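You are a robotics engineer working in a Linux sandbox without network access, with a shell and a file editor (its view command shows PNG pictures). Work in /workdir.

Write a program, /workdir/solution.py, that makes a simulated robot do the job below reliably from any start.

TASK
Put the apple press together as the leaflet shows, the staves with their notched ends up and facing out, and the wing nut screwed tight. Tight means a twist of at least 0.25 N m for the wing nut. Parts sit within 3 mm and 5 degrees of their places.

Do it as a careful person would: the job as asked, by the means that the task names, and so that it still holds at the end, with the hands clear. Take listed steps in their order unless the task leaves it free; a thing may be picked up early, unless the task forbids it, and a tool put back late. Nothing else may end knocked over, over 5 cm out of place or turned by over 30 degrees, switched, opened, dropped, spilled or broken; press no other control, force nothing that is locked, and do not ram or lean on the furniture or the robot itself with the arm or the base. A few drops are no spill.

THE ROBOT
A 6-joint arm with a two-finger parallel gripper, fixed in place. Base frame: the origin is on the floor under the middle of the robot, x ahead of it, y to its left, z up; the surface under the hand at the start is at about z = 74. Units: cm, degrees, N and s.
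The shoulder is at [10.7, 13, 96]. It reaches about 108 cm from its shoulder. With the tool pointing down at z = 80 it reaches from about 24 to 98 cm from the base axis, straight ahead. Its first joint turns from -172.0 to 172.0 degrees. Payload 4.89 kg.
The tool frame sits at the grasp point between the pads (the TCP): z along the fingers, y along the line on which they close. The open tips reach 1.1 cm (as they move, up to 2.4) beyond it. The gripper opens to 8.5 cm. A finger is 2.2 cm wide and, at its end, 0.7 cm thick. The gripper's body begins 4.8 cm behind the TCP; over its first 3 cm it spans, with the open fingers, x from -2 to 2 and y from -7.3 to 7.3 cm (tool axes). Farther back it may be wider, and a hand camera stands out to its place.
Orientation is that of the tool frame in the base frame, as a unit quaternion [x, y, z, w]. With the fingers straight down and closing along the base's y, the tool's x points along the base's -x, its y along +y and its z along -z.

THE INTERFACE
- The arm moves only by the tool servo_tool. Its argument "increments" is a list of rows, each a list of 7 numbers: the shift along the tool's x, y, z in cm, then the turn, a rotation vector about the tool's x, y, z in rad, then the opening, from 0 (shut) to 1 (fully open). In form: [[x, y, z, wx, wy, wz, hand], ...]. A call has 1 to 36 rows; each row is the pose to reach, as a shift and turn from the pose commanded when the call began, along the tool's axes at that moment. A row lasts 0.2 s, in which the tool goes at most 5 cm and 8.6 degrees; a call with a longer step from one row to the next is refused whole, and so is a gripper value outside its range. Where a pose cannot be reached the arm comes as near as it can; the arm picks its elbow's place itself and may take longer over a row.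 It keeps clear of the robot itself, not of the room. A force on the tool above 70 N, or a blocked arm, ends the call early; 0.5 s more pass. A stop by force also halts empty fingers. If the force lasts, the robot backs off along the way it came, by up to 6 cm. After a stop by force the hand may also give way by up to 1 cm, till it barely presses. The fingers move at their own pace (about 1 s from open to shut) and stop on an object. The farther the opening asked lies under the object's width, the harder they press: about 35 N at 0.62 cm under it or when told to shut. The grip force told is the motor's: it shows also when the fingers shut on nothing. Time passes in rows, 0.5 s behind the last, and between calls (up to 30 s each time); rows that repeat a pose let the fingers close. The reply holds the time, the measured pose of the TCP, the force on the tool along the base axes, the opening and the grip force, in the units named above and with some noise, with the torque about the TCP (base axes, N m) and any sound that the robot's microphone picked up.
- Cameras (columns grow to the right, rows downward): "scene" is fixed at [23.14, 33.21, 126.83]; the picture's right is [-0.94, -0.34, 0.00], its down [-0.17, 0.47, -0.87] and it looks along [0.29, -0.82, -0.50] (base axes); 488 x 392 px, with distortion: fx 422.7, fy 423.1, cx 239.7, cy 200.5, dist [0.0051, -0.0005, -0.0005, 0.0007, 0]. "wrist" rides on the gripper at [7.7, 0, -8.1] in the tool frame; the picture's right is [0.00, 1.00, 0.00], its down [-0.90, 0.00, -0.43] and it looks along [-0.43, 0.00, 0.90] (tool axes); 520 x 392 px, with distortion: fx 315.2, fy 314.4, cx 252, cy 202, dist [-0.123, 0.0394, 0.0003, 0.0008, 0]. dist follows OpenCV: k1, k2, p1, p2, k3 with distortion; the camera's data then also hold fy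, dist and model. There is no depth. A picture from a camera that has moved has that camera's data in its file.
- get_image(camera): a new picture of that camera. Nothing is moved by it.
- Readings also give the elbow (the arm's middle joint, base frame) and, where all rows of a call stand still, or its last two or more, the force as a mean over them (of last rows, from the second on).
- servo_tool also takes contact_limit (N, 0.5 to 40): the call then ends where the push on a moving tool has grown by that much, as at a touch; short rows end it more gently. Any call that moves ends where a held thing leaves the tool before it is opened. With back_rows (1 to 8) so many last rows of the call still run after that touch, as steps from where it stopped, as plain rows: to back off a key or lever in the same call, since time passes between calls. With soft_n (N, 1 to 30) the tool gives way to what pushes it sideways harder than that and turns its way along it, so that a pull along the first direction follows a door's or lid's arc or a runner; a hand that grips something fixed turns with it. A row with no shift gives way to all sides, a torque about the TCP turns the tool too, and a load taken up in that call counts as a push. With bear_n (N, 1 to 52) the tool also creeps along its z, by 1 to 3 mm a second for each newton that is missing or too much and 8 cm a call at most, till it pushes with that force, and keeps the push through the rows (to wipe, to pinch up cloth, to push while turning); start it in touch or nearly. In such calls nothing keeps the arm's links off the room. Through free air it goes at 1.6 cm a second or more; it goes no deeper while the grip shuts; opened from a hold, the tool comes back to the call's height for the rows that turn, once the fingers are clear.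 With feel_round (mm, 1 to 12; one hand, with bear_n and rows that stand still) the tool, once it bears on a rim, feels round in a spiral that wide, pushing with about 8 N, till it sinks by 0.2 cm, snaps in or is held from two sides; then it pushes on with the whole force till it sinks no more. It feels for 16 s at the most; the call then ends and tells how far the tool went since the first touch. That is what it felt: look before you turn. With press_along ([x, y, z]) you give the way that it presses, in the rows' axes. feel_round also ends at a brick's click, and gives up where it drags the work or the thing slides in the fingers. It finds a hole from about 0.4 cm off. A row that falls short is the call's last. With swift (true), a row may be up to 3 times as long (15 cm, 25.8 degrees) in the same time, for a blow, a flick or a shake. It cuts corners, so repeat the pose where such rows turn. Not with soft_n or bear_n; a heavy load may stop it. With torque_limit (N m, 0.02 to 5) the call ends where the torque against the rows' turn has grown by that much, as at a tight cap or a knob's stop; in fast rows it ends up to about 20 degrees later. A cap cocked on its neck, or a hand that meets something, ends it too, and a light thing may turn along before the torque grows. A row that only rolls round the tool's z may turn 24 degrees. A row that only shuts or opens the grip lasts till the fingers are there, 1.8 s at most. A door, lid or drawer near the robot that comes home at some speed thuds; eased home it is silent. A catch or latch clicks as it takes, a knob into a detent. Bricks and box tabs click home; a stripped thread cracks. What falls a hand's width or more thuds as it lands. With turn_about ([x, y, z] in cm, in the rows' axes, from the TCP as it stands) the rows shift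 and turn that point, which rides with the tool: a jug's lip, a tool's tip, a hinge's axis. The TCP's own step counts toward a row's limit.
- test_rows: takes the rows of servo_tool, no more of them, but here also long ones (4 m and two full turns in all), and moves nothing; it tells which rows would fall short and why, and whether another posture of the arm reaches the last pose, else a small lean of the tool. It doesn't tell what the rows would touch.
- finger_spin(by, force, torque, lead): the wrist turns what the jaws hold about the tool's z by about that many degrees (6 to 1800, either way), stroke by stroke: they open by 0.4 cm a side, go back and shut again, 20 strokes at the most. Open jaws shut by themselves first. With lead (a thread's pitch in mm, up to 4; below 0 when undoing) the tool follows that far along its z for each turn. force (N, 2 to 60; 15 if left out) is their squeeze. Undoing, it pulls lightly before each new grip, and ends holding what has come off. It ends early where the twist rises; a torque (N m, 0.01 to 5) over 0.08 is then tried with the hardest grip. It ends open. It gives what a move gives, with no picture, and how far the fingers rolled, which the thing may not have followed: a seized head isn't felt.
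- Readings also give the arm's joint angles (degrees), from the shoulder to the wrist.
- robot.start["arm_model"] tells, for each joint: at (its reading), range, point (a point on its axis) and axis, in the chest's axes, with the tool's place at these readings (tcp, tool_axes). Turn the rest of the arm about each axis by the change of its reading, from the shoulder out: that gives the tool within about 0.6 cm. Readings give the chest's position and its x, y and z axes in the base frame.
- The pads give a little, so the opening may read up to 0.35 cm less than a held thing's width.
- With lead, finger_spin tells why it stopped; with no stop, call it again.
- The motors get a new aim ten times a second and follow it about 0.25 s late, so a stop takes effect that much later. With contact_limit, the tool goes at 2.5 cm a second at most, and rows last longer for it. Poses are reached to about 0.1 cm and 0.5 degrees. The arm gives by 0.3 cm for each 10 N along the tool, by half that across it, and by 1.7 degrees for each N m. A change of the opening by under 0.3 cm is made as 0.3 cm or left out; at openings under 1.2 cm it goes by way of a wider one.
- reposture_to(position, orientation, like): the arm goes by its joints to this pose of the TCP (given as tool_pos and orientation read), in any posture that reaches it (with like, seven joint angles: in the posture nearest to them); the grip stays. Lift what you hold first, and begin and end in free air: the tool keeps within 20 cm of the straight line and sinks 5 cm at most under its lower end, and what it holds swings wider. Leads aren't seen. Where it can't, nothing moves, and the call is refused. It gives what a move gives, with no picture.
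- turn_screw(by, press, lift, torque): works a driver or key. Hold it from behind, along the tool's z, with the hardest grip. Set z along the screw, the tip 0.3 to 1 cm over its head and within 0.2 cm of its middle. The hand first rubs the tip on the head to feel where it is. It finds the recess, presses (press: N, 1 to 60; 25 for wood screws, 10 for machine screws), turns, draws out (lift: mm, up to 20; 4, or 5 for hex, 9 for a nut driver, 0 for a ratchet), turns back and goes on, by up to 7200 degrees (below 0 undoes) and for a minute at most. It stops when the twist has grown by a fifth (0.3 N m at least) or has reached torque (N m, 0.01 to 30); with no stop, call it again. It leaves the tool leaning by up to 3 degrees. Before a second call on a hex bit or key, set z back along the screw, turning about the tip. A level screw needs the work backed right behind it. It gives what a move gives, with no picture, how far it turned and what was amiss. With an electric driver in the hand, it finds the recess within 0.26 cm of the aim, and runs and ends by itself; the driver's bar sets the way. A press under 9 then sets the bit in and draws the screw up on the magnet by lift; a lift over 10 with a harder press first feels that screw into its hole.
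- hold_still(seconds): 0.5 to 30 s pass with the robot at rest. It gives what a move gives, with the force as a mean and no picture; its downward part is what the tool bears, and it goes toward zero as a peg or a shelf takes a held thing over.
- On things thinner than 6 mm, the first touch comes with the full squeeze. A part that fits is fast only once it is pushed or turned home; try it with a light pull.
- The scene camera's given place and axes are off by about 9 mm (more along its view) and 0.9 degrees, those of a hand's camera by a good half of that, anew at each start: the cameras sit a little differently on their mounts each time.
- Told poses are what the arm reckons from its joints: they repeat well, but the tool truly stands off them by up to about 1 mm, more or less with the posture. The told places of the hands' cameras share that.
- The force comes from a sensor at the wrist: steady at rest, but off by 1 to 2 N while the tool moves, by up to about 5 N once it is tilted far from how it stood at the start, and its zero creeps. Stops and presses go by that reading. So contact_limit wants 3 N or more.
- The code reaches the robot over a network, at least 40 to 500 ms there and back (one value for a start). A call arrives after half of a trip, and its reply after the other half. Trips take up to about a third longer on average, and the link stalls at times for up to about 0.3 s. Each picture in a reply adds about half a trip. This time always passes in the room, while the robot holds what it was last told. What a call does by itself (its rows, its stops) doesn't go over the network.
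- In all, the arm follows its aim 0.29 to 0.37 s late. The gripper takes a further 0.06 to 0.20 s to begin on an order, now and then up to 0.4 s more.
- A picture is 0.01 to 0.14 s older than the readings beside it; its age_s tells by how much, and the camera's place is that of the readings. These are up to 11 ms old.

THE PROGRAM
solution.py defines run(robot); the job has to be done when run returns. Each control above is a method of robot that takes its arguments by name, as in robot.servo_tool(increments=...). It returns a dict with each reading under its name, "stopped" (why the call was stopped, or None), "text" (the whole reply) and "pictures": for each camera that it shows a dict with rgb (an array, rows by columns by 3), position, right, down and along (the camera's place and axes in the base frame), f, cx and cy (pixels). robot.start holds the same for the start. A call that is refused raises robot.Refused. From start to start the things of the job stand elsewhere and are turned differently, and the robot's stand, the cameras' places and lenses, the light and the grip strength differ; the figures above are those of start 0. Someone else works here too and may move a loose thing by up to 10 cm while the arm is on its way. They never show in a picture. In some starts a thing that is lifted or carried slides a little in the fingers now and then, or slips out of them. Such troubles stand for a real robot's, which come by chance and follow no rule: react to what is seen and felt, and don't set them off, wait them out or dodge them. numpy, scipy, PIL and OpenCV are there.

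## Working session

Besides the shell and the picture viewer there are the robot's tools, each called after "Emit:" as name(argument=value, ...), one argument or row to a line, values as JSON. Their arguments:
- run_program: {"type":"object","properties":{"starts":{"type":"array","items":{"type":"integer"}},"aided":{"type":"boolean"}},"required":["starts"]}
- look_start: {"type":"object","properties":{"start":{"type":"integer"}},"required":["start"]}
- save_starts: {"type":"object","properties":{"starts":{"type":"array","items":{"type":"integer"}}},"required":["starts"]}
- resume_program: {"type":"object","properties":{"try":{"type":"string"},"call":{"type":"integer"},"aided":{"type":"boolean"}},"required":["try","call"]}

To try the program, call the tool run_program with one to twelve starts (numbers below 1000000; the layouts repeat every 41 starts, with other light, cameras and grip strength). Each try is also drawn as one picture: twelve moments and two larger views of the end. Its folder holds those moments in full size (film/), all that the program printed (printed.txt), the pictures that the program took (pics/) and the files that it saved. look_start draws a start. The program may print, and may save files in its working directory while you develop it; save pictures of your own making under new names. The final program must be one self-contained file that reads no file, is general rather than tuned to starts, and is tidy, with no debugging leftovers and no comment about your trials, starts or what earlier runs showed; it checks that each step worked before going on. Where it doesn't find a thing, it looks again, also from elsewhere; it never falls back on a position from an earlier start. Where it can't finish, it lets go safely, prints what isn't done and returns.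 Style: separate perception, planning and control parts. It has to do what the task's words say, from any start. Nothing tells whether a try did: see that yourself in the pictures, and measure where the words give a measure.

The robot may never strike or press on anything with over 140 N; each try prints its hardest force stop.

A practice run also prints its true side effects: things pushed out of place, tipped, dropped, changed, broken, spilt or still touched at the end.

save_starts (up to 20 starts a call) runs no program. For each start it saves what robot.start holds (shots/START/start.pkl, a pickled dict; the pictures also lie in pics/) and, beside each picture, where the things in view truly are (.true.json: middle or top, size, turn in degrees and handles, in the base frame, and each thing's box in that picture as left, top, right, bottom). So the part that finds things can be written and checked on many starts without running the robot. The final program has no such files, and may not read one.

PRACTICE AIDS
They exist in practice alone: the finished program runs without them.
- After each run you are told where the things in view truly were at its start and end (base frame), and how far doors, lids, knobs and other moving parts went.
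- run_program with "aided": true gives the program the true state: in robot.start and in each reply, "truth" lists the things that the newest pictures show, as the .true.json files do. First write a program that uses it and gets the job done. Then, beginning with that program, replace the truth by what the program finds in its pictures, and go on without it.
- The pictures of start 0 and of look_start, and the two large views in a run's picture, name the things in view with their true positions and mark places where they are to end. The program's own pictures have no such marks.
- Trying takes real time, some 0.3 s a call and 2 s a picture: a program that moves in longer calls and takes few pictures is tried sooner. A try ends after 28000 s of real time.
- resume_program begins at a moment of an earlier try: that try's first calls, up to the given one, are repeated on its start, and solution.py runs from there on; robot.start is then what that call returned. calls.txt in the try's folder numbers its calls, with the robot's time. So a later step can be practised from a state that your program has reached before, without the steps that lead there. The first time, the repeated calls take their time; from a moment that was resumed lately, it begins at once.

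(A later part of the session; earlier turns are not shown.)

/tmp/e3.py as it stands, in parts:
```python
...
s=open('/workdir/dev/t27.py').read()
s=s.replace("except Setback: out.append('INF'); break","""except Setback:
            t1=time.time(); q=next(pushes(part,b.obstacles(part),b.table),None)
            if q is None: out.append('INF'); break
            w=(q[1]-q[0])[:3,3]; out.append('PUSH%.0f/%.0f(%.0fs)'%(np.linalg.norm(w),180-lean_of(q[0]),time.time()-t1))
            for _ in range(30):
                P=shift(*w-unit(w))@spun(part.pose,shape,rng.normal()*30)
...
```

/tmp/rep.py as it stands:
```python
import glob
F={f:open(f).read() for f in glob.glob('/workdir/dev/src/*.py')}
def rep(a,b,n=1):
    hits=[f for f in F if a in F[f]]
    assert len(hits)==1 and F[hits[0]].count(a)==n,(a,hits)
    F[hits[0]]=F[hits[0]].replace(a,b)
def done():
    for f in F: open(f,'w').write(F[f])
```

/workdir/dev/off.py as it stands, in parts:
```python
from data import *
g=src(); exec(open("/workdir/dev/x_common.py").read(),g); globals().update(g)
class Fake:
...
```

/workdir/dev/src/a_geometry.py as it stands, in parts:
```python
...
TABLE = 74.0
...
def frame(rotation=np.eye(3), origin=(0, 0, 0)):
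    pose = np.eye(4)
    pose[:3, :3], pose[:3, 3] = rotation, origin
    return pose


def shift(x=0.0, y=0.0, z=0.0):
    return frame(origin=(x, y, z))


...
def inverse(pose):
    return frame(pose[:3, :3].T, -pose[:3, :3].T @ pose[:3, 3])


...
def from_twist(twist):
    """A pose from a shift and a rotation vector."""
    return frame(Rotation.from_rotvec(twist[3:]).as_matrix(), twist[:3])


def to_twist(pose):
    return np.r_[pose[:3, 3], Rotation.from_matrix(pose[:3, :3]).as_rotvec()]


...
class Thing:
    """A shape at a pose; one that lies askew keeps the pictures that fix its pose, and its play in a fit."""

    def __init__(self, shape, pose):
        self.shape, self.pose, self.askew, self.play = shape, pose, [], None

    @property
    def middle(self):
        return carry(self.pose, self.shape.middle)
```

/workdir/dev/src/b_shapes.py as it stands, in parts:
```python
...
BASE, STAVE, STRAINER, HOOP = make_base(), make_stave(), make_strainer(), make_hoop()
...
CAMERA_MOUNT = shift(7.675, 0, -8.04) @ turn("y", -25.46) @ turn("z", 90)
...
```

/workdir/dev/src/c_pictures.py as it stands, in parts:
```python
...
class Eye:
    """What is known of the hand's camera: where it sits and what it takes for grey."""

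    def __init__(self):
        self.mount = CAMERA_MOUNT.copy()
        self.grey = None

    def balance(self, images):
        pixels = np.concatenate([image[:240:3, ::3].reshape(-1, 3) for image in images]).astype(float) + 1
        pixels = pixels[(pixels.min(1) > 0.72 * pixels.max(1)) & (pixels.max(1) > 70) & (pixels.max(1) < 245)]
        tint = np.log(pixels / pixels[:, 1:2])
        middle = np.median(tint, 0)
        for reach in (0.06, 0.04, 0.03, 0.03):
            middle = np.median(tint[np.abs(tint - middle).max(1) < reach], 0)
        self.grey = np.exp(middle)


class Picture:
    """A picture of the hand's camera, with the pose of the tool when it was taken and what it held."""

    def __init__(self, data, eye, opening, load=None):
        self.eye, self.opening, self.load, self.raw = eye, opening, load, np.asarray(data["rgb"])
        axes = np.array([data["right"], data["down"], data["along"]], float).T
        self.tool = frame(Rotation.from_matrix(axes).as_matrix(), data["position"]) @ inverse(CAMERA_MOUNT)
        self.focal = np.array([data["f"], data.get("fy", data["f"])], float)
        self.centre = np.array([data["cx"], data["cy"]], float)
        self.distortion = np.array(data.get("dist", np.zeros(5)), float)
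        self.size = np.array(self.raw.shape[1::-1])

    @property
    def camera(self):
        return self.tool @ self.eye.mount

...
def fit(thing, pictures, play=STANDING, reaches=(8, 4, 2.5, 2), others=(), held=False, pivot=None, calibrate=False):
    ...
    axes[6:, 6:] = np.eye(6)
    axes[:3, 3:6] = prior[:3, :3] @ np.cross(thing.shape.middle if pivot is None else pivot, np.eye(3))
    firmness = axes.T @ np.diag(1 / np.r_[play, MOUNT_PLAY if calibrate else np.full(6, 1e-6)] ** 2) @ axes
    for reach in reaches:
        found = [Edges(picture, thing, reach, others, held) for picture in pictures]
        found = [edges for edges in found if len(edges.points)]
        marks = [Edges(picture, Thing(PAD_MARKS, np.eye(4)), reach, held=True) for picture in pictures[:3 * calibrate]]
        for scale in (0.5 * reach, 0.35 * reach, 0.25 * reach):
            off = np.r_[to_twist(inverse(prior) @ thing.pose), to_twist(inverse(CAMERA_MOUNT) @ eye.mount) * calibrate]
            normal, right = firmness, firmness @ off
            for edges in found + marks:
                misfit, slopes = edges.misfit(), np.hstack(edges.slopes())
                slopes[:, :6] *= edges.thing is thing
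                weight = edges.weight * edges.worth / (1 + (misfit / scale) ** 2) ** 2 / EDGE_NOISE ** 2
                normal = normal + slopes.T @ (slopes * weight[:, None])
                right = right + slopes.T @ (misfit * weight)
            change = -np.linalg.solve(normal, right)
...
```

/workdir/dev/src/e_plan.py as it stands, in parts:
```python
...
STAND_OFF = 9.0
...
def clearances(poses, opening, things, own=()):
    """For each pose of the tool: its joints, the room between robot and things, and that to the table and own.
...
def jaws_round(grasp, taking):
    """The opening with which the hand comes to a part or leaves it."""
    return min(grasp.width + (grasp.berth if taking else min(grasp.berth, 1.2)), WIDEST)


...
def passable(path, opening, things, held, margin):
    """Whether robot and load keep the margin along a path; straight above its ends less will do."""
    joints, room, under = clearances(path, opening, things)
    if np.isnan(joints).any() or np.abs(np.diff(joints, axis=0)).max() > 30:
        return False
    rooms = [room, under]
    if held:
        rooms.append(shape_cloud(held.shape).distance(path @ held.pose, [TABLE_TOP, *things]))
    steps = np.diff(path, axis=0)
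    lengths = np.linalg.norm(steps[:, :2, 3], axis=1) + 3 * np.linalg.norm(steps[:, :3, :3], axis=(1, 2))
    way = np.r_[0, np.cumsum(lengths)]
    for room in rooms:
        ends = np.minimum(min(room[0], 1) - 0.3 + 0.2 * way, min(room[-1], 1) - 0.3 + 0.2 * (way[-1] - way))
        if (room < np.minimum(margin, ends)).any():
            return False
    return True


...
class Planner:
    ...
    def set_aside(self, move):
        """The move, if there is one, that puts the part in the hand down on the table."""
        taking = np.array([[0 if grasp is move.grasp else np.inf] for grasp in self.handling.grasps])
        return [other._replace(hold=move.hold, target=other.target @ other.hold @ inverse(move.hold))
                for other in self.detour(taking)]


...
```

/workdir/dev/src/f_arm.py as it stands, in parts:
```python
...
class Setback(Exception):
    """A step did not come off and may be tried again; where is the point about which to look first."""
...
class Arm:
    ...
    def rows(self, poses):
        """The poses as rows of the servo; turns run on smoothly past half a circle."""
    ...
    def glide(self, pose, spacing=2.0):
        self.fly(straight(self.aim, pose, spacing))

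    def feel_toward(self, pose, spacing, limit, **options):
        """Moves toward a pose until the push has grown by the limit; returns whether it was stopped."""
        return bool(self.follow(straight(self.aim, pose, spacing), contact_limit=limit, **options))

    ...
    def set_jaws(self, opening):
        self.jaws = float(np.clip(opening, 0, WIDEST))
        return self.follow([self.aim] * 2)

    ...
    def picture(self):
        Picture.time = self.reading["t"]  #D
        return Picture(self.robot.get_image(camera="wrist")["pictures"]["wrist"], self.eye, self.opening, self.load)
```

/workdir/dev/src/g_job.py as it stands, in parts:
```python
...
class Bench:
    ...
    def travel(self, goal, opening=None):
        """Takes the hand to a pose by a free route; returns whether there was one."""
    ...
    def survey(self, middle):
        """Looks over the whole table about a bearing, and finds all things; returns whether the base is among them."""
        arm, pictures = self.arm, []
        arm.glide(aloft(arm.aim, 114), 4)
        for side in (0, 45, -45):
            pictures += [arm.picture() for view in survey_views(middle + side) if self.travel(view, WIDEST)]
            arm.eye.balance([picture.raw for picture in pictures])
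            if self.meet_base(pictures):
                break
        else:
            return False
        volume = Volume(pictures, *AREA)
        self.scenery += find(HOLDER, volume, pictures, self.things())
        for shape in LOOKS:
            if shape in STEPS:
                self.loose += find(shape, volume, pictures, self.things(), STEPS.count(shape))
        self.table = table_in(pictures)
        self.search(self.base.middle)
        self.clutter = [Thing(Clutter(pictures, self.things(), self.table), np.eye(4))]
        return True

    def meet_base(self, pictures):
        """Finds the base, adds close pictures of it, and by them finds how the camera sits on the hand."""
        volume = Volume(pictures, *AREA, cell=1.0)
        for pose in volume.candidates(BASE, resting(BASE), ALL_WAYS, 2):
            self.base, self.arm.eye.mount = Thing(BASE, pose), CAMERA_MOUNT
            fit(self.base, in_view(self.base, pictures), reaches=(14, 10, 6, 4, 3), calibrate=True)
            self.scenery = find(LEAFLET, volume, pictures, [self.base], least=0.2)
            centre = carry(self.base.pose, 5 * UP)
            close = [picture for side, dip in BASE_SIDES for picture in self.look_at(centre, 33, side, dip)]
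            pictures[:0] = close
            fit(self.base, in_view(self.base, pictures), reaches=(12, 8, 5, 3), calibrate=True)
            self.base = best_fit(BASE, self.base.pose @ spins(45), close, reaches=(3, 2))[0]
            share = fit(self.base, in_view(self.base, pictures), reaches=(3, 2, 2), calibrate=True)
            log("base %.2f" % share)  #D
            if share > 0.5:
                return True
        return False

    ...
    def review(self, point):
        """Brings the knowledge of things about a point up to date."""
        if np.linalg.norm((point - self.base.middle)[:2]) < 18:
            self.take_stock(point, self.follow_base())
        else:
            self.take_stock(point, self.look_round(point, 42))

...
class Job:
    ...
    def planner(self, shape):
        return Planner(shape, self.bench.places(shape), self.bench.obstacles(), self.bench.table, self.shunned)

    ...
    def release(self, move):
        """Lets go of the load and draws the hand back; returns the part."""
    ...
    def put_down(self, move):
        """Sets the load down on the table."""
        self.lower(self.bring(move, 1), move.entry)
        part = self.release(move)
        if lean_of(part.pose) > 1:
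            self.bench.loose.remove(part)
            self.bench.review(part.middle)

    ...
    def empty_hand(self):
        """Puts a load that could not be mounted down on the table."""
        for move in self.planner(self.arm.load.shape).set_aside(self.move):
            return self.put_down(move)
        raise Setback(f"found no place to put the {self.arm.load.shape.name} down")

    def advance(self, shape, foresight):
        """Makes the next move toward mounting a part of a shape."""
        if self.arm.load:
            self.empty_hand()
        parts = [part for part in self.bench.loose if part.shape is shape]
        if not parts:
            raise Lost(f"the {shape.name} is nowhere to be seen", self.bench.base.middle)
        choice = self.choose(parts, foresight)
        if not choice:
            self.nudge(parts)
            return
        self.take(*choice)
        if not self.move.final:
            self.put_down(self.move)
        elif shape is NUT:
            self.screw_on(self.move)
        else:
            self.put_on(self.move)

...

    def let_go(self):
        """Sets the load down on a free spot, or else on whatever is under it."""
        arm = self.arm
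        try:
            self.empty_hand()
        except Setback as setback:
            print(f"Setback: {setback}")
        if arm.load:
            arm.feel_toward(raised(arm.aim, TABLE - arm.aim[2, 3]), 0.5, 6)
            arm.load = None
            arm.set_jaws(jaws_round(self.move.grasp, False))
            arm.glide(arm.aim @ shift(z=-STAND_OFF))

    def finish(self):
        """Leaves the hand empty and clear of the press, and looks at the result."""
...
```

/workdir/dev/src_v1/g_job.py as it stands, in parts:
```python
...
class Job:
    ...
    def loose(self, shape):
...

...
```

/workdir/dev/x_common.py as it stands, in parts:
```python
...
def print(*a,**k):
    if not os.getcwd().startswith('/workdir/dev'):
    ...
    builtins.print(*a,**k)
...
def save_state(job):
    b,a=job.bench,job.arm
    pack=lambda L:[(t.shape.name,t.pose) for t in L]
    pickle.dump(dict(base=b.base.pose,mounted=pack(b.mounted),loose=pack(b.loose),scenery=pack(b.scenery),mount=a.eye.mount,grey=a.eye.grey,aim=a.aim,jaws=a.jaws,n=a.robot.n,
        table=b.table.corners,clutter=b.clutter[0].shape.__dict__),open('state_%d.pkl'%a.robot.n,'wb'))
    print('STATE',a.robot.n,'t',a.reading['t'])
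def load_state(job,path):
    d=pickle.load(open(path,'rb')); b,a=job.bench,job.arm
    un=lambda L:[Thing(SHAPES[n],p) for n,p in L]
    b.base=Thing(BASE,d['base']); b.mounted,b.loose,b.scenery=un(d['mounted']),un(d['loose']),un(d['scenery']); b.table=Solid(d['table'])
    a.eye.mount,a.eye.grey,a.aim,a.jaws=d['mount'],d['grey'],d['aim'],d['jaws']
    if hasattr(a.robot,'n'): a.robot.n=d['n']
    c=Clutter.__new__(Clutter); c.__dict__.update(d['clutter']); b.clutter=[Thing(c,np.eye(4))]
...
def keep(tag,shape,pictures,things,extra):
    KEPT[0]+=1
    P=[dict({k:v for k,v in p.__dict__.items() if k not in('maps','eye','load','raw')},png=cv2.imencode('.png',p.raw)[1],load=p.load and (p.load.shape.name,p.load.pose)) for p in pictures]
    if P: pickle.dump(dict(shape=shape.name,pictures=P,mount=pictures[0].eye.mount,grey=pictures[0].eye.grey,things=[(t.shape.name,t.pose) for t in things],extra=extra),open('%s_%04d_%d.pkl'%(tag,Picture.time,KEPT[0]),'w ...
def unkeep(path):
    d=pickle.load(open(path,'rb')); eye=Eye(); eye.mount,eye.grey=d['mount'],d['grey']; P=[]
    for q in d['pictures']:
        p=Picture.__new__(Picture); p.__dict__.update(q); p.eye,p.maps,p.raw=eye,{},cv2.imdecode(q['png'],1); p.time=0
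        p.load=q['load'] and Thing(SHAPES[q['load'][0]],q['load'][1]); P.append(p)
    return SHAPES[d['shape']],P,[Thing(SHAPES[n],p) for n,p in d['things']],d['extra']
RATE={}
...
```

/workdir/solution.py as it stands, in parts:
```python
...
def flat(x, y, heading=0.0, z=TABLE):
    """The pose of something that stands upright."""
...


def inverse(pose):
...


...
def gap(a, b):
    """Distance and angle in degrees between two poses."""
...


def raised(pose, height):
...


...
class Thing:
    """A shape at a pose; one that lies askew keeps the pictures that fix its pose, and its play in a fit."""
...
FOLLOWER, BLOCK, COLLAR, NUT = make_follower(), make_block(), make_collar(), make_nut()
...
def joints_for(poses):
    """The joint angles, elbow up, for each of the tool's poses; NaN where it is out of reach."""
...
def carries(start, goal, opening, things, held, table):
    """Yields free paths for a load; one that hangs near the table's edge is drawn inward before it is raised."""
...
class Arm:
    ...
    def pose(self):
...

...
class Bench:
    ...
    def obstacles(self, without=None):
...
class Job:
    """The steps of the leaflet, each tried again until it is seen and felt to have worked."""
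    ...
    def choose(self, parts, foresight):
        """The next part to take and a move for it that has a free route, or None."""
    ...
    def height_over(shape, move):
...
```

Emit:
run_program(
  starts=[80,234567,57],
  aided=true,
)

```text
start 80: the program ran to its end; ended at 21 s after 13 calls; force stops 0; side effects: none; picture: runs/051_start80/film.png
truly, at the start (base frame, cm): press base middle [25.1, -73.6, 84.0], turned 134.0 degrees; oak stave middle [28.1, -56.2, 79.5], turned 106.0 degrees; oak stave middle [38.7, -23.2, 79.5], turned 2.0 degrees; oak stave middle [29.3, -41.9, 79.5], turned 97.0 degrees; oak stave middle [31.0, -36.1, 79.5], turned -175.0 degrees; oak stave middle [62.8, -34.8, 79.5], turned 12.0 degrees; oak stave middle [17.3, -59.1, 79.5], turned 119.0 degrees; oak stave middle [28.9, -49.3, 79.5], turned -117.0 degrees; oak stave middle [47.7, -59.6, 79.5], turned -117.0 degrees; steel strainer middle [8.2, -83.4, 75.2], turned 172.0 degrees; iron hoop middle [-3.1, -67.3, 74.9], turned 57.0 degrees; beech follower middle [-9.6, -94.7, 78.6], turned 163.0 degrees; pressing block middle [12.3, -52.2, 75.2], turned 36.0 degrees; brass collar middle [38.5, -38.4, 74.6], turned -6.0 degrees; wing nut middle [37.5, -63.2, 75.2], turned 124.0 degrees; stave holder middle [44.6, -48.8, 75.3], turned -135.0 degrees
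truly, at the end (base frame, cm): press base middle [25.1, -73.6, 84.0], turned 134.0 degrees; oak stave middle [28.1, -56.2, 79.5], turned 106.0 degrees; oak stave middle [38.7, -23.2, 79.5], turned 2.0 degrees; oak stave middle [29.3, -41.9, 79.5], turned 97.0 degrees; oak stave middle [31.0, -36.1, 79.5], turned -175.0 degrees; oak stave middle [62.8, -34.8, 79.5], turned 12.0 degrees; oak stave middle [17.3, -59.1, 79.5], turned 119.0 degrees; oak stave middle [28.9, -49.3, 79.5], turned -117.0 degrees; oak stave middle [47.7, -59.6, 79.5], turned -117.0 degrees; steel strainer middle [8.2, -83.4, 75.2], turned 172.0 degrees; iron hoop middle [-3.1, -67.3, 74.9], turned 57.0 degrees; beech follower middle [-9.6, -94.7, 78.6], turned 163.0 degrees; pressing block middle [12.3, -52.2, 75.2], turned 36.0 degrees; brass collar middle [38.5, -38.4, 74.6], turned -6.0 degrees; wing nut middle [37.5, -63.2, 75.2], turned 124.0 degrees; stave holder middle [44.6, -48.8, 75.3], turned -135.0 degrees
[-0.015 -0.061  1.001 -0.006  0.082  0.018]
['stopped', 'text', 'taken', 'truth', 'pictures'] [5.98, -33.38, 123.09] [1.0, 0.0049, -0.0001] [0.704, 0.707, 0.047, -0.048] []
[-0.052 -0.018  0.999 -0.039  0.066 -0.016] 
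[-0.049 -0.043  1.023  0.051  0.021  0.023] 
[-0.049 -0.031  1.009  0.011  0.079 -0.063] 
[-0.038 -0.076  1.018 -0.072  0.064  0.078] 
[-0.026 -0.03   0.969  0.083  0.049 -0.087] 
[-0.032  0.002  0.999  0.131  0.026 -0.097]

start 234567: the program ran to its end; ended at 18 s after 13 calls; force stops 0; side effects: none; picture: runs/051_start234567/film.png
truly, at the start (base frame, cm): press base middle [50.2, -40.9, 84.0], turned -89.0 degrees; oak stave middle [58.6, 1.2, 79.5], turned 113.0 degrees; oak stave middle [34.8, -32.2, 79.5], turned -178.0 degrees; oak stave middle [40.8, 1.8, 79.5], turned 11.0 degrees; oak stave middle [67.9, -13.7, 79.5], turned 21.0 degrees; oak stave middle [50.4, 3.7, 79.5], turned -89.0 degrees; oak stave middle [63.8, -20.8, 79.5], turned -140.0 degrees; oak stave middle [40.1, -11.5, 79.5], turned 132.0 degrees; oak stave middle [44.9, -25.2, 79.5], turned -75.0 degrees; steel strainer middle [60.1, -60.1, 75.2], turned -133.0 degrees; iron hoop middle [39.9, -69.8, 74.9], turned 77.0 degrees; beech follower middle [62.5, -75.1, 78.6], turned 67.0 degrees; pressing block middle [33.3, -41.3, 75.2], turned 69.0 degrees; brass collar middle [65.4, -39.7, 74.6], turned -164.0 degrees; wing nut middle [74.9, -8.9, 75.2], turned 127.0 degrees
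truly, at the end (base frame, cm): press base middle [50.2, -40.9, 84.0], turned -89.0 degrees; oak stave middle [58.6, 1.2, 79.5], turned 113.0 degrees; oak stave middle [34.8, -32.2, 79.5], turned -178.0 degrees; oak stave middle [40.8, 1.8, 79.5], turned 11.0 degrees; oak stave middle [67.9, -13.7, 79.5], turned 21.0 degrees; oak stave middle [50.4, 3.7, 79.5], turned -89.0 degrees; oak stave middle [63.8, -20.8, 79.5], turned -140.0 degrees; oak stave middle [40.1, -11.5, 79.5], turned 132.0 degrees; oak stave middle [44.9, -25.2, 79.5], turned -75.0 degrees; steel strainer middle [60.1, -60.1, 75.2], turned -133.0 degrees; iron hoop middle [39.9, -69.8, 74.9], turned 77.0 degrees; beech follower middle [62.5, -75.1, 78.6], turned 67.0 degrees; pressing block middle [33.3, -41.3, 75.2], turned 69.0 degrees; brass collar middle [65.4, -39.7, 74.6], turned -164.0 degrees; wing nut middle [74.9, -8.9, 75.2], turned 127.0 degrees; stave holder middle [56.0, -13.0, 75.3], turned -90.0 degrees
[ 0.02  -0.273  0.003 -0.044 -0.046  0.029]
['stopped', 'text', 'taken', 'truth', 'pictures'] [25.95, -25.96, 123.91] [0.792, 0.6104, -0.0018] [0.441, 0.895, 0.028, -0.06] []
[-0.016 -0.281  0.029 -0.019  0.077 -0.053] 
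[ 0.023 -0.265  0.046  0.007 -0.034  0.08 ] 
[ 0.011 -0.263  0.004 -0.016  0.026  0.063] 
[ 0.005 -0.272  0.025 -0.044  0.036  0.026] 
[ 0.016 -0.28   0.062 -0.054 -0.039  0.035] 
[ 0.049 -0.278 -0.013 -0.021 -0.014  0.082]

start 57: the program ran to its end; ended at 20 s after 13 calls; force stops 0; side effects: none; picture: runs/051_start57/film.png
truly, at the start (base frame, cm): press base middle [46.2, 46.2, 84.0], turned -45.0 degrees; oak stave middle [26.2, 57.2, 79.5], turned -78.0 degrees; oak stave middle [40.7, 73.9, 79.5], turned 117.0 degrees; oak stave middle [20.1, 82.2, 79.5], turned 82.0 degrees; oak stave middle [21.7, 65.1, 79.5], turned 143.0 degrees; oak stave middle [46.0, 63.4, 79.5], turned -162.0 degrees; oak stave middle [34.1, 76.8, 79.5], turned -24.0 degrees; oak stave middle [62.2, 53.2, 79.5], turned -40.0 degrees; oak stave middle [15.6, 57.2, 79.5], turned -140.0 degrees; steel strainer middle [66.9, 42.3, 75.2], turned 47.0 degrees; iron hoop middle [63.7, 18.2, 74.9], turned -22.0 degrees; beech follower middle [78.2, 33.7, 78.6], turned -166.0 degrees; pressing block middle [32.3, 51.3, 75.2], turned -134.0 degrees; brass collar middle [22.2, 50.8, 74.6], turned -122.0 degrees; wing nut middle [7.1, 59.4, 75.2], turned -109.0 degrees; stave holder middle [31.1, 69.3, 75.3], turned -45.0 degrees
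truly, at the end (base frame, cm): press base middle [46.2, 46.2, 84.0], turned -45.0 degrees; oak stave middle [26.2, 57.2, 79.5], turned -78.0 degrees; oak stave middle [40.7, 73.9, 79.5], turned 117.0 degrees; oak stave middle [20.1, 82.2, 79.5], turned 82.0 degrees; oak stave middle [21.7, 65.1, 79.5], turned 143.0 degrees; oak stave middle [46.0, 63.4, 79.5], turned -162.0 degrees; oak stave middle [34.1, 76.8, 79.5], turned -24.0 degrees; oak stave middle [62.2, 53.2, 79.5], turned -40.0 degrees; oak stave middle [15.6, 57.2, 79.5], turned -140.0 degrees; steel strainer middle [66.9, 42.3, 75.2], turned 47.0 degrees; iron hoop middle [63.7, 18.2, 74.9], turned -22.0 degrees; beech follower middle [78.2, 33.7, 78.6], turned -166.0 degrees; pressing block middle [32.3, 51.3, 75.2], turned -134.0 degrees; brass collar middle [22.2, 50.8, 74.6], turned -122.0 degrees; wing nut middle [7.1, 59.4, 75.2], turned -109.0 degrees; stave holder middle [31.1, 69.3, 75.3], turned -45.0 degrees
[ 0.024 -0.014 -0.029 -0.09   0.067  0.038]
['stopped', 'text', 'taken', 'truth', 'pictures'] [35.58, 14.66, 124.02] [-0.4403, 0.8979, 0.0009] [-0.225, 0.972, -0.014, -0.064] []
[ 0.024  0.053  0.001 -0.097 -0.019 -0.067] 
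[-0.018  0.011  0.036 -0.139  0.022  0.051] 
[-0.019  0.008  0.011 -0.081 -0.056 -0.005] 
[-0.025 -0.019  0.007 -0.068 -0.081 -0.017] 
[-0.033  0.037 -0.01  -0.003 -0.069 -0.087] 
[-0.009  0.023  0.002 -0.096 -0.045 -0.035]
```

```bash
cd /workdir/runs; grep -n -B14 -A5 -m2 "was refused" 047_start80/log.txt | cut -c1-170 | grep -v "^[0-9]*-   down"; echo; echo 76; grep -n -B6 -A12 "not in the fingers" 047_start76/log.txt | cut -c1-150; grep -n -B8 -A4 "base is not" 047_start76/log.txt | cut -c1-150; tail -16 047_start76/log.txt; echo 65;  grep -n -B8 -A4 "found no way to the" 047_start65/log.txt | cut -c1-150; echo 84; grep -n -B8 -A3 "Setback" 047_start84/log.txt | cut -c1-150 | head -60
```

```text
1758-Setback: the follower would not go into its place
1759-   at [ 24.15 -73.99 104.04] t 4925.7  [-0.4, 0.7, 0.6] 2.96 
1760-  base again [ 24.2  -74.51] 42.01248690797997
1761-    support block 0.95 of 214
1762-    support wing nut 0.87 of 156
1763-  held 0.13 0.16 0.75 [-0.03  0.7  -0.01  4.82  0.06 -0.  ]
1768-follower [  7.   -81.    78.55] cost 1.0 True lean 20
1769-  confirm 0.99 [ 0.08 -0.79  0.    0.    0.    6.01]
1770-  confirm 0.94 [-0.01 -0.02  0.    0.    0.01  2.28]
1771-   shut t 4985.4  [-0.8, 1.0, 1.3] 2.96 
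1772:Setback: a move was refused: row 10 steps farther than a row can; nothing moved
1773-   at [  7.35 -81.9   86.04] t 4986.8  [-0.9, 1.2, -1.0] 2.96 
1774-  held 0.33 0.27 0.80 [-0.12  0.03  1.17 -0.15 -0.24  0.03]
--
1787-Setback: the base is not where it was
1788-   at [ 24.52 -74.7  106.08] t 5019.9  [-0.8, -0.1, 0.2] 2.96 
1789-  base again [ 24.35 -74.48] 39.0166676614899
1790-    support block 0.98 of 213
1791-    support wing nut 0.97 of 141
1792-  held 0.42 0.34 0.82 [-0.32  0.14  0.01  0.96  2.29 -0.01]
1797-follower [  7.   -81.    78.55] cost 0.0 True lean 20
1798-  confirm 0.89 [ 0.02  0.08  0.    0.    0.   -0.35]
1799-  confirm 0.86 [ 0.02 -0.05  0.   -0.    0.   -4.54]
1800-   shut t 5087.3  [0.2, 1.0, 1.1] 3.0 
1801:Setback: a move was refused: row 14 steps farther than a row can; nothing moved
1802-   at [  7.36 -81.09  86.07] t 5088.8  [0.3, 1.4, -1.1] 3.0 
1803-  held 0.17 0.17 0.78 [ 0.69 -0.27  0.78  0.22 -0.08 -0.02]

76
139-STATE 265 t 504.0
140-stave [46.87 13.74 79.5 ] cost 1.7 True lean 24
141-  confirm 0.93 [-0.06 -0.01 -0.   -0.    0.    0.64]
142-  confirm 0.88 [-0.01  0.01 -0.   -0.    0.01 -0.08]
143-   shut t 521.7  [-0.8, 0.1, 0.1] 0.99 
144-  held 0.07 0.09 0.10 [ 0.03  2.76  0.14 15.37 -0.06  0.01]
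145:Setback: the stave is not in the fingers as it was taken
146-   at [ 71.77  18.56 100.96] t 528.1  [-1.0, -0.3, -0.8] 0.99 
147-  held 0.28 0.17 0.57 [ 0.03  1.66 -0.03  9.26 -0.36 -0.3 ]
148-   down [-0.    0.02 -0.2  -0.19  0.05 -0.08] t 540.3 STOP [0.3, 0.2, 0.1] 0.99 
149-stave [85.   9.  79.5] cost 1.7 True lean 24
150-  confirm 0.90 [-0.07  0.   -0.    0.    0.    0.55]
151-  confirm 0.86 [ 0.01  0.   -0.    0.    0.   -0.2 ]
152-   shut t 556.8  [-0.6, -0.5, 0.0] 0.99 
153-  held 0.59 0.38 0.44 [0. 0. 0. 0. 0. 0.]
154-  base [-0.05 -0.07  0.37]
155-    support base 0.96 of 171
156-  base [-0.05 -0.01  0.08]
157-    support base 0.97 of 187
219-  held 0.65 0.66 0.62 [ 0.   -0.   -0.25  0.    0.    0.  ]
220-   down [-0.01  0.04 -0.15 -0.07 -0.06 -0.15] t 768.8 STOP [-0.8, 0.0, -0.1] 5.56 
221-wing nut [82.    6.   75.69] cost 0.0 True lean 0
222-  confirm 0.94 [ 0.04 -0.02  0.   -0.   -0.   -0.17]
223-  confirm 0.94 [ 0.01  0.02  0.   -0.   -0.   -0.07]
224-   shut t 789.3  [0.4, 0.9, -0.6] 5.56 
225-  held 0.89 0.82 0.80 [0. 0. 0. 0. 0. 0.]
226-  base [ 0.72 -0.09 -0.14]
227:Setback: the base is not where it was
228-   at [65.9  19.44 98.27] t 796.1  [0.6, 0.4, -1.0] 5.56 
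229-  base again [66.67 19.31] -143.69579183282997
230-  held 0.99 0.92 0.84 [0. 0. 0. 0. 0. 0.]
231-   down [-0.01  0.01  0.03  0.   -0.24  0.08] t 840.6 STOP [-0.1, 0.8, 0.0] 5.56 
   tight after 2173.375880608976
    support strainer 0.00 of 0
    support stave 0.34 of 128
    support stave 0.08 of 67
    support stave 0.46 of 67
    support stave 0.38 of 85
    support stave 0.22 of 117
    support stave 0.44 of 118
    support stave 0.36 of 78
    support stave 0.52 of 56
    support hoop 0.39 of 378
    support follower 0.79 of 43
    support block 0.65 of 151
    support collar 0.34 of 68
    support wing nut 0.87 of 111
The stave is not seen in its place.
65
122-  base [0.03 0.06 0.2 ]
123-    support base 0.89 of 287
124-   down [ 0.08  0.02  0.79  0.1  -0.15 -0.43] t 413.1  [1.2, 0.1, -0.8] 1.0 
125-   down [ 0.05  0.02  0.02  0.13 -0.01 -0.35] t 414.9 STOP [1.1, 0.3, -0.2] 1.0 
126-   seat 0 short 0.01 err [-0.02  0.05]
127-    support stave 0.63 of 100
128-STATE 242 t 418.1
129-stave [14.91 27.3  79.5 ] cost 2.5 True lean 24
130:Setback: found no way to the stave
131-   at [39.35 46.29 96.8 ] t 418.1  [1.2, 0.1, -0.5] 2.28 
132-stave [14.91 27.3  79.5 ] cost 5.0 False lean 45
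133-  confirm 0.84 [ 0.07  0.04  0.   -0.    0.   -0.82]
134-  confirm 0.79 [ 0.    0.01  0.   -0.01  0.   -0.43]
84
1-base 0.93
2-STATE 37 t 53.1
3-strainer [ 71.54 -18.54  75.15] cost 2.0 True lean 38
4-  confirm 1.00 [ 0.   -0.03  0.   -0.    0.    0.03]
5-  confirm 0.98 [ 0.01 -0.    0.    0.    0.    0.  ]
6-   shut t 97.5  [-1.0, -2.0, -0.8] 2.39 
7-  held 0.17 0.18 0.12 [ 0.   -0.   -0.15  0.    0.    0.  ]
8:Setback: the strainer is not in the fingers as it was taken
9-   at [81.69 -2.86 98.58] t 103.9  [0.0, -2.1, -3.4] 2.36 
10-  held 0.22 0.14 0.14 [0. 0. 0. 0. 0. 0.]
11-   down [-0.06  0.05 -0.07  0.05 -0.39  0.05] t 120.2 STOP [0.3, -0.2, 3.7] 2.36 
12-strainer [58.   36.   75.15] cost 2.0 True lean 38
13-  confirm 1.00 [-0.03  0.22  0.    0.   -0.    9.4 ]
14-  confirm 0.99 [ 0.   -0.    0.    0.   -0.   -0.04]
15-   shut t 139.2  [0.9, 0.4, 2.9] 2.39 
16:Setback: the strainer slipped out of the fingers
17-   at [58.34 36.93 91.86] t 142.9 stopped in row 4: the held thing left the tool; the commanded pose is now the measured one [1.3, -0.2, 2.9] 0.0 
18-    support block 0.98 of 225
19-    support collar 1.00 of 118
--
24-  hunt strainer 1.23 [58.04 36.31 75.15] down [ 0. -0.  1.]  1.00 0.75 0.11
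25-  found strainer off 0.08
26-strainer [58.04 36.31 75.15] cost 2.0 True lean 38
27-  confirm 1.00 [0.01 0.   0.   0.   0.   0.02]
28-  confirm 0.99 [ 0.01  0.01  0.    0.    0.   -0.01]
29-   shut t 190.3  [0.4, 0.5, 2.6] 2.36 
30-  held 0.10 0.95 0.85 [ 0.   -0.   -0.18  0.    0.    0.  ]
31-  base [-0.    0.67  0.72]
32:Setback: the base is not where it was
33-   at [81.69 -2.79 98.6 ] t 200.3  [-0.1, -1.6, -2.7] 2.36 
34-  base again [82.29 -1.75] -134.06976662217738
35-    support follower 1.00 of 269
--
111-   down [ 0.01  0.02  0.05  0.05 -0.1   0.07] t 465.8 STOP [0.9, -0.6, -1.3] 0.99 
112-   seat 0 short 0.05 err [ 0.02 -0.01]
113-    support stave 0.81 of 176
114-STATE 237 t 469.4
115-stave [88.77 13.1  79.5 ] cost 1.8 True lean 24
116-  confirm 0.88 [ 0.01  0.01  0.    0.    0.   -1.  ]
117-  confirm 0.81 [ 0.01 -0.   -0.   -0.    0.    0.91]
118-   shut t 492.2  [0.5, 1.1, 2.5] 0.99 
119:Setback: the stave slipped out of the fingers
120-   at [ 86.19  11.57 106.68] t 497.0 stopped in row 9: the held thing left the tool; the commanded pose is now the measured one [0.4, 0.8, 1.8] 0.
121-  base again [82.31 -1.78] -134.23503081158157
122-    support block 0.97 of 221
--
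135-    support base 0.92 of 464
136-   down [ 0.    0.03  0.82 -0.03 -0.13  0.2 ] t 601.4  [0.5, -2.4, -0.5] 0.99 
137-   down [ 0.01  0.05  0.03  0.12 -0.05  0.11] t 603.6 STOP [0.1, -1.6, -0.3] 0.99 
138-   seat 0 short 0.03 err [-0.05  0.01]
139-    support stave 0.62 of 102
140-STATE 299 t 607.4
141-stave [49.59 30.84 79.5 ] cost 1.7 True lean 24
142-  confirm 0.01 [ -0.     0.02  -0.    -0.     0.   160.8 ]
143:Setback: the stave is not where it was
144-   at [47.23 34.28 93.82] t 618.8  [-0.4, 0.3, 1.9] 3.47 
145-    support block 0.94 of 243
146-    support collar 1.00 of 114
--
213-    support stave 0.65 of 102
```

```bash
cd /workdir/dev; ls ../runs/047_start80/state_*; cat > /tmp/t.py <<'E'
import runpy,numpy as np,sys,os
os.chdir('/workdir/dev')
g={}; exec(open('/workdir/runs/047_start80/solution.py').read(),g); globals().update(g)
class Fake: start={'orientation':[0,1,0,0],'tool_pos':[58,-5,106],'opening':8.5}
f=sorted(glob.glob('/workdir/runs/047_start80/state_*'),key=lambda s:int(s.split('_')[-1][:-4]))[-1]
job=Job(Fake()); load_state(job,f); b=job.bench
part=[p for p in b.loose if p.shape is FOLLOWER][0]
for xy in ((7.08,-81.8),(7.04,-80.97)):
  part.pose=flat(*xy,0)
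  for k in range(3):
    _,move=job.choose([part],False)
    start=raised(part.pose,2.5)@move.hold; goal=raised(move.target,job.height_over(part.shape,move))@move.hold; held=Thing(part.shape,inverse(move.hold))
    for P in itertools.islice(carries(start,goal,move.grasp.width,b.obstacles(part),held,b.table),3):
        G=np.array([gap(a,c) for a,c in zip([start,*P],P)]); print(len(P),G.max(0),G.argmax(0))
        if G[:,0].max()>4.5 or G[:,1].max()>8: print(np.c_[P[:,:3,3],G,joints_for(P)][:16])
    job.shunned+=[part.pose@move.hold,move.target@move.hold]
E
python3 /tmp/t.py
```

```text
../runs/047_start80/state_1023.pkl
../runs/047_start80/state_1358.pkl
../runs/047_start80/state_1772.pkl
../runs/047_start80/state_1962.pkl
../runs/047_start80/state_2166.pkl
../runs/047_start80/state_2191.pkl
../runs/047_start80/state_2333.pkl
../runs/047_start80/state_2378.pkl
../runs/047_start80/state_37.pkl
../runs/047_start80/state_526.pkl
../runs/047_start80/state_699.pkl
follower [  7.08 -81.8   78.55] cost 1.2 True lean 28
13 [3.8  5.35] [1 7]
15 [3.99 5.35] [1 8]
18 [3.99 5.35] [3 9]
follower [  7.08 -81.8   78.55] cost 1.2 True lean 28
49 [3.99 6.9 ] [ 1 30]
53 [3.78 6.9 ] [ 5 32]
51 [3.33 6.9 ] [50 31]
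follower [  7.08 -81.8   78.55] cost 1.2 True lean 28
13 [3.8  5.34] [ 4 10]
15 [3.99 5.34] [ 1 11]
18 [3.99 5.34] [ 5 12]
follower [  7.04 -80.97  78.55] cost 1.2 True lean 28
51 [3.99 6.74] [ 4 46]
54 [3.99 6.74] [ 2 47]
53 [3.33 6.74] [52 47]
follower [  7.04 -80.97  78.55] cost 1.2 True lean 28
36 [3.75 6.67] [ 4 28]
40 [3.82 6.67] [ 5 30]
38 [3.33 6.67] [37 29]
follower [  7.04 -80.97  78.55] cost 1.4 True lean 28
61 [3.99 6.67] [ 1 26]
64 [3.99 6.67] [ 2 27]
63 [3.33 6.67] [62 27]
```

```bash
cd /workdir/dev; python3 - <<'E'
s=open('/tmp/t.py').read()
s=s[:s.index('for xy')]+'''
pose=np.loadtxt('/dev/null',ndmin=1) if 0 else None
import json
for xy,bp in (((7.08,-81.8),(24.2,-74.51,42.01)),((7.04,-80.97),(24.35,-74.48,39.02))):
  ch=flat(*bp)@inverse(b.base.pose)
  for t in [b.base,*b.mounted]: t.pose=ch@t.pose
  part.pose=flat(*xy,0); job.shunned=[]
  for k in range(8):
    _,move=job.choose([part],False)
    start=raised(part.pose,2.5)@move.hold; goal=raised(move.target,job.height_over(part.shape,move))@move.hold; held=Thing(part.shape,inverse(move.hold))
    P=next(carries(start,goal,move.grasp.width,b.obstacles(part),held,b.table))
    job.arm.aim=start; R=np.array(job.arm.rows(P[:20])); D=np.diff(np.r_[np.zeros((1,7)),R],axis=0)
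    d,a=np.linalg.norm(D[:,:3],axis=1),np.degrees(np.linalg.norm(D[:,3:6],axis=1)); print(len(P),start[:3,3],d.max().round(1),d.argmax(),a.max().round(1),a.argmax())
    job.shunned+=[part.pose@move.hold,move.target@move.hold]
'''
exec(s)
E
sed -n '/4985/,/4999/p' ../runs/047_start80/calls.txt | head
```

```text
follower [  7.08 -81.8   78.55] cost 1.2 True lean 28
13 [  7.08 -81.27  86.08] 3.8 1 5.0 8
follower [  7.08 -81.8   78.55] cost 1.2 True lean 28
49 [  7.61 -81.8   86.08] 4.0 1 6.6 7
follower [  7.08 -81.8   78.55] cost 1.2 True lean 28
23 [  7.35 -81.34  86.08] 4.0 1 6.5 18
follower [  7.08 -81.8   78.55] cost 1.2 True lean 28
49 [  7.54 -81.53  86.08] 4.0 1 6.4 19
follower [  7.08 -81.8   78.55] cost 1.2 True lean 28
20 [  7.35 -81.34  86.08] 3.8 4 6.4 10
follower [  7.08 -81.8   78.55] cost 1.3 True lean 28
24 [  7.6  -81.94  86.08] 3.8 3 6.6 19
follower [  7.08 -81.8   78.55] cost 1.4 True lean 28
61 [  6.94 -81.28  86.08] 4.0 1 6.6 18
follower [  7.08 -81.8   78.55] cost 1.5 True lean 20
32 [  6.89 -81.46  86.07] 3.8 3 6.6 6
follower [  7.04 -80.97  78.55] cost 1.2 True lean 28
13 [  7.04 -80.44  86.08] 3.8 1 4.4 8
follower [  7.04 -80.97  78.55] cost 1.2 True lean 28
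50 [  7.57 -80.97  86.08] 4.0 2 6.6 8
follower [  7.04 -80.97  78.55] cost 1.2 True lean 28
23 [  7.31 -80.51  86.08] 4.0 1 6.4 14
follower [  7.04 -80.97  78.55] cost 1.2 True lean 28
52 [  7.42 -80.59  86.08] 4.0 4 6.8 17
follower [  7.04 -80.97  78.55] cost 1.2 True lean 28
23 [  7.56 -81.11  86.08] 3.8 3 6.4 15
follower [  7.04 -80.97  78.55] cost 1.4 True lean 28
48 [  6.9  -80.45  86.08] 4.0 1 6.9 7
follower [  7.04 -80.97  78.55] cost 1.5 True lean 20
23 [  7.38 -81.16  86.07] 3.8 2 6.4 8
follower [  7.04 -80.97  78.55] cost 1.6 True lean 20
33 [  6.85 -80.63  86.07] 3.8 4 6.6 11
3316 4985.4 s servo_tool
3317 4986.8 s servo_tool
3318 4987.1 s test_rows
3319 4987.3 s test_rows
3320 4988.7 s test_rows
3321 4988.9 s test_rows
3322 4990.4 s servo_tool
3323 4990.6 s get_image
3324 4992.9 s servo_tool
3325 4994.2 s servo_tool
```

```bash
cd /workdir/dev; python3 - <<'E'
import glob,pickle,numpy as np
for f in sorted(glob.glob('/workdir/runs/047_start80/state_*'),key=lambda s:int(s.split('_')[-1][:-4])):
    R=pickle.load(open(f,'rb'))['base'][:3,:3]; print(f[-14:],np.abs(R.T@R-np.eye(3)).max())
exec(open('/tmp/rep.py').read())
rep('''    return frame(pose[:3, :3].T, -pose[:3, :3].T @ pose[:3, 3])
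''','''    return np.linalg.inv(pose)
''')
rep('''    """What is known of the hand's camera: where it sits and what it takes for grey."""

    def __init__(self):
        self.mount = CAMERA_MOUNT.copy()
        self.grey = None

    def balance(self, images):
        pixels = np.concatenate([image[:240:3, ::3].reshape(-1, 3) for image in images]).astype(float) + 1
''','''    """What is known of the hand's camera: where it is told to sit, where it does, and what it takes for grey."""

    def __init__(self):
        self.told, self.mount, self.grey = CAMERA_MOUNT, CAMERA_MOUNT, None

    def learn_told(self, pictures):
        """Takes the mount that the robot reckons with from the places told with some pictures."""
        offsets = [to_twist(inverse(picture.reading @ CAMERA_MOUNT) @ picture.told) for picture in pictures]
        self.told = self.mount = CAMERA_MOUNT @ from_twist(np.mean(offsets, 0))

    def balance(self, pictures):
        pixels = np.concatenate([picture.raw[:240:3, ::3].reshape(-1, 3) for picture in pictures]).astype(float) + 1
''')
rep('''    """A picture of the hand's camera, with the pose of the tool when it was taken and what it held."""

    def __init__(self, data, eye, opening, load=None):
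        self.eye, self.opening, self.load, self.raw = eye, opening, load, np.asarray(data["rgb"])
        axes = np.array([data["right"], data["down"], data["along"]], float).T
        self.tool = frame(Rotation.from_matrix(axes).as_matrix(), data["position"]) @ inverse(CAMERA_MOUNT)
''','''    """A picture of the hand's camera, with the reading of the tool's pose when it was taken and what it held."""

    def __init__(self, data, eye, reading, opening, load=None):
        self.eye, self.reading, self.opening, self.load = eye, reading, opening, load
        axes = np.array([data["right"], data["down"], data["along"]], float).T
        self.raw, self.told = np.asarray(data["rgb"]), frame(Rotation.from_matrix(axes).as_matrix(), data["position"])
''')
rep('''    @property
    def camera(self):
''','''    @property
    def tool(self):
        """The tool's pose by the camera's told place, which is given more exactly than the reading."""
        return self.told @ inverse(self.eye.told)

    @property
    def camera(self):
''')
rep("to_twist(inverse(CAMERA_MOUNT) @ eye.mount) * calibrate","to_twist(inverse(eye.told) @ eye.mount) * calibrate")
rep('''        return Picture(self.robot.get_image(camera="wrist")["pictures"]["wrist"], self.eye, self.opening, self.load)''',
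'''        data = self.robot.get_image(camera="wrist")["pictures"]["wrist"]
        return Picture(data, self.eye, self.pose, self.opening, self.load)''')
rep('''            arm.eye.balance([picture.raw for picture in pictures])
''','''            arm.eye.learn_told(pictures)
            arm.eye.balance(pictures)
''')
rep("Thing(BASE, pose), CAMERA_MOUNT\n","Thing(BASE, pose), self.arm.eye.told\n")
rep('''    joints, room, under = clearances(path, opening, things)
    if np.isnan(joints).any() or''','''    path = path[int(np.isnan(joints_for(path[:1])).any()):]  # it may begin at the very end of the reach
    joints, room, under = clearances(path, opening, things)
    if np.isnan(joints).any() or''')
rep('''        """Puts a load that could not be mounted down on the table."""
        for move in self.planner(self.arm.load.shape).set_aside(self.move):
            return self.put_down(move)
        raise Setback(f"found no place to put the {self.arm.load.shape.name} down")
''','''        """Sets a load that could not be mounted down on a free spot, if there is a way to one."""
        load = self.arm.load
        for move in self.planner(load.shape).set_aside(self.move):
            if self.bench.travel(raised(move.target, self.height_over(load.shape, move)) @ inverse(load.pose)):
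                return self.put_down(move)
        self.bench.review(self.put_straight_down())

    def put_straight_down(self):
        """Sets the load on whatever is under it; returns where that is."""
        arm = self.arm
        arm.feel_toward(raised(arm.aim, TABLE - arm.aim[2, 3]), 0.5, 6)
        part = self.release(self.move._replace(target=arm.pose @ arm.load.pose, final=False))
        self.bench.loose.remove(part)
        return part.middle
''')
rep('''    def let_go(self):
        """Sets the load down on a free spot, or else on whatever is under it."""
        arm = self.arm
        try:
            self.empty_hand()
        except Setback as setback:
            print(f"Setback: {setback}")
        if arm.load:
            arm.feel_toward(raised(arm.aim, TABLE - arm.aim[2, 3]), 0.5, 6)
            arm.load = None
            arm.set_jaws(jaws_round(self.move.grasp, False))
            arm.glide(arm.aim @ shift(z=-STAND_OFF))

''','')
rep('''        if self.arm.load:
            self.let_go()
''','''        for let_go in (self.empty_hand, self.put_straight_down):
            try:
                if self.arm.load:
                    let_go()
            except Setback as setback:
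                print(f"Setback: {setback}")
''')
done()
E
python3 - <<'E'
import re
f='/workdir/dev/x_common.py'; s=open(f).read()
s=s.replace("mount=a.eye.mount,grey","told=a.eye.told,mount=a.eye.mount,grey").replace("    if hasattr(a.robot,'n')","    a.eye.told=d.get('told',CAMERA_MOUNT)\n    if hasattr(a.robot,'n')")
s=s.replace("mount=pictures[0].eye.mount,","told=pictures[0].eye.told,mount=pictures[0].eye.mount,").replace("d['mount'],d['grey']; P=[]","d['mount'],d['grey']; eye.told=d.get('told',CAMERA_MOUNT); P=[]")
s=s.replace("; p.time=0\n","; p.time=0\n        if 'tool' in q: p.told=q['tool']@CAMERA_MOUNT\n")
open(f,'w').write(s)
E
grep -n "def release" -A10 src/g_job.py | head -3
```

```text
0/state_37.pkl 1.3322676295501878e-15
/state_526.pkl 4.5219383792982626e-13
/state_699.pkl 1.8112178423734804e-12
state_1023.pkl 8.870970624741403e-11
state_1358.pkl 2.4845266954898193e-09
state_1772.pkl 6.958512099863867e-08
state_1962.pkl 2.7834045290831e-07
state_2166.pkl 1.1133613266878228e-06
state_2191.pkl 1.1133613266878228e-06
state_2333.pkl 1.1133613266878228e-06
state_2378.pkl 7.788627626736933e-06
362:    def release(self, move):
363-        """Lets go of the load and draws the hand back; returns the part."""
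364-        arm = self.arm
```

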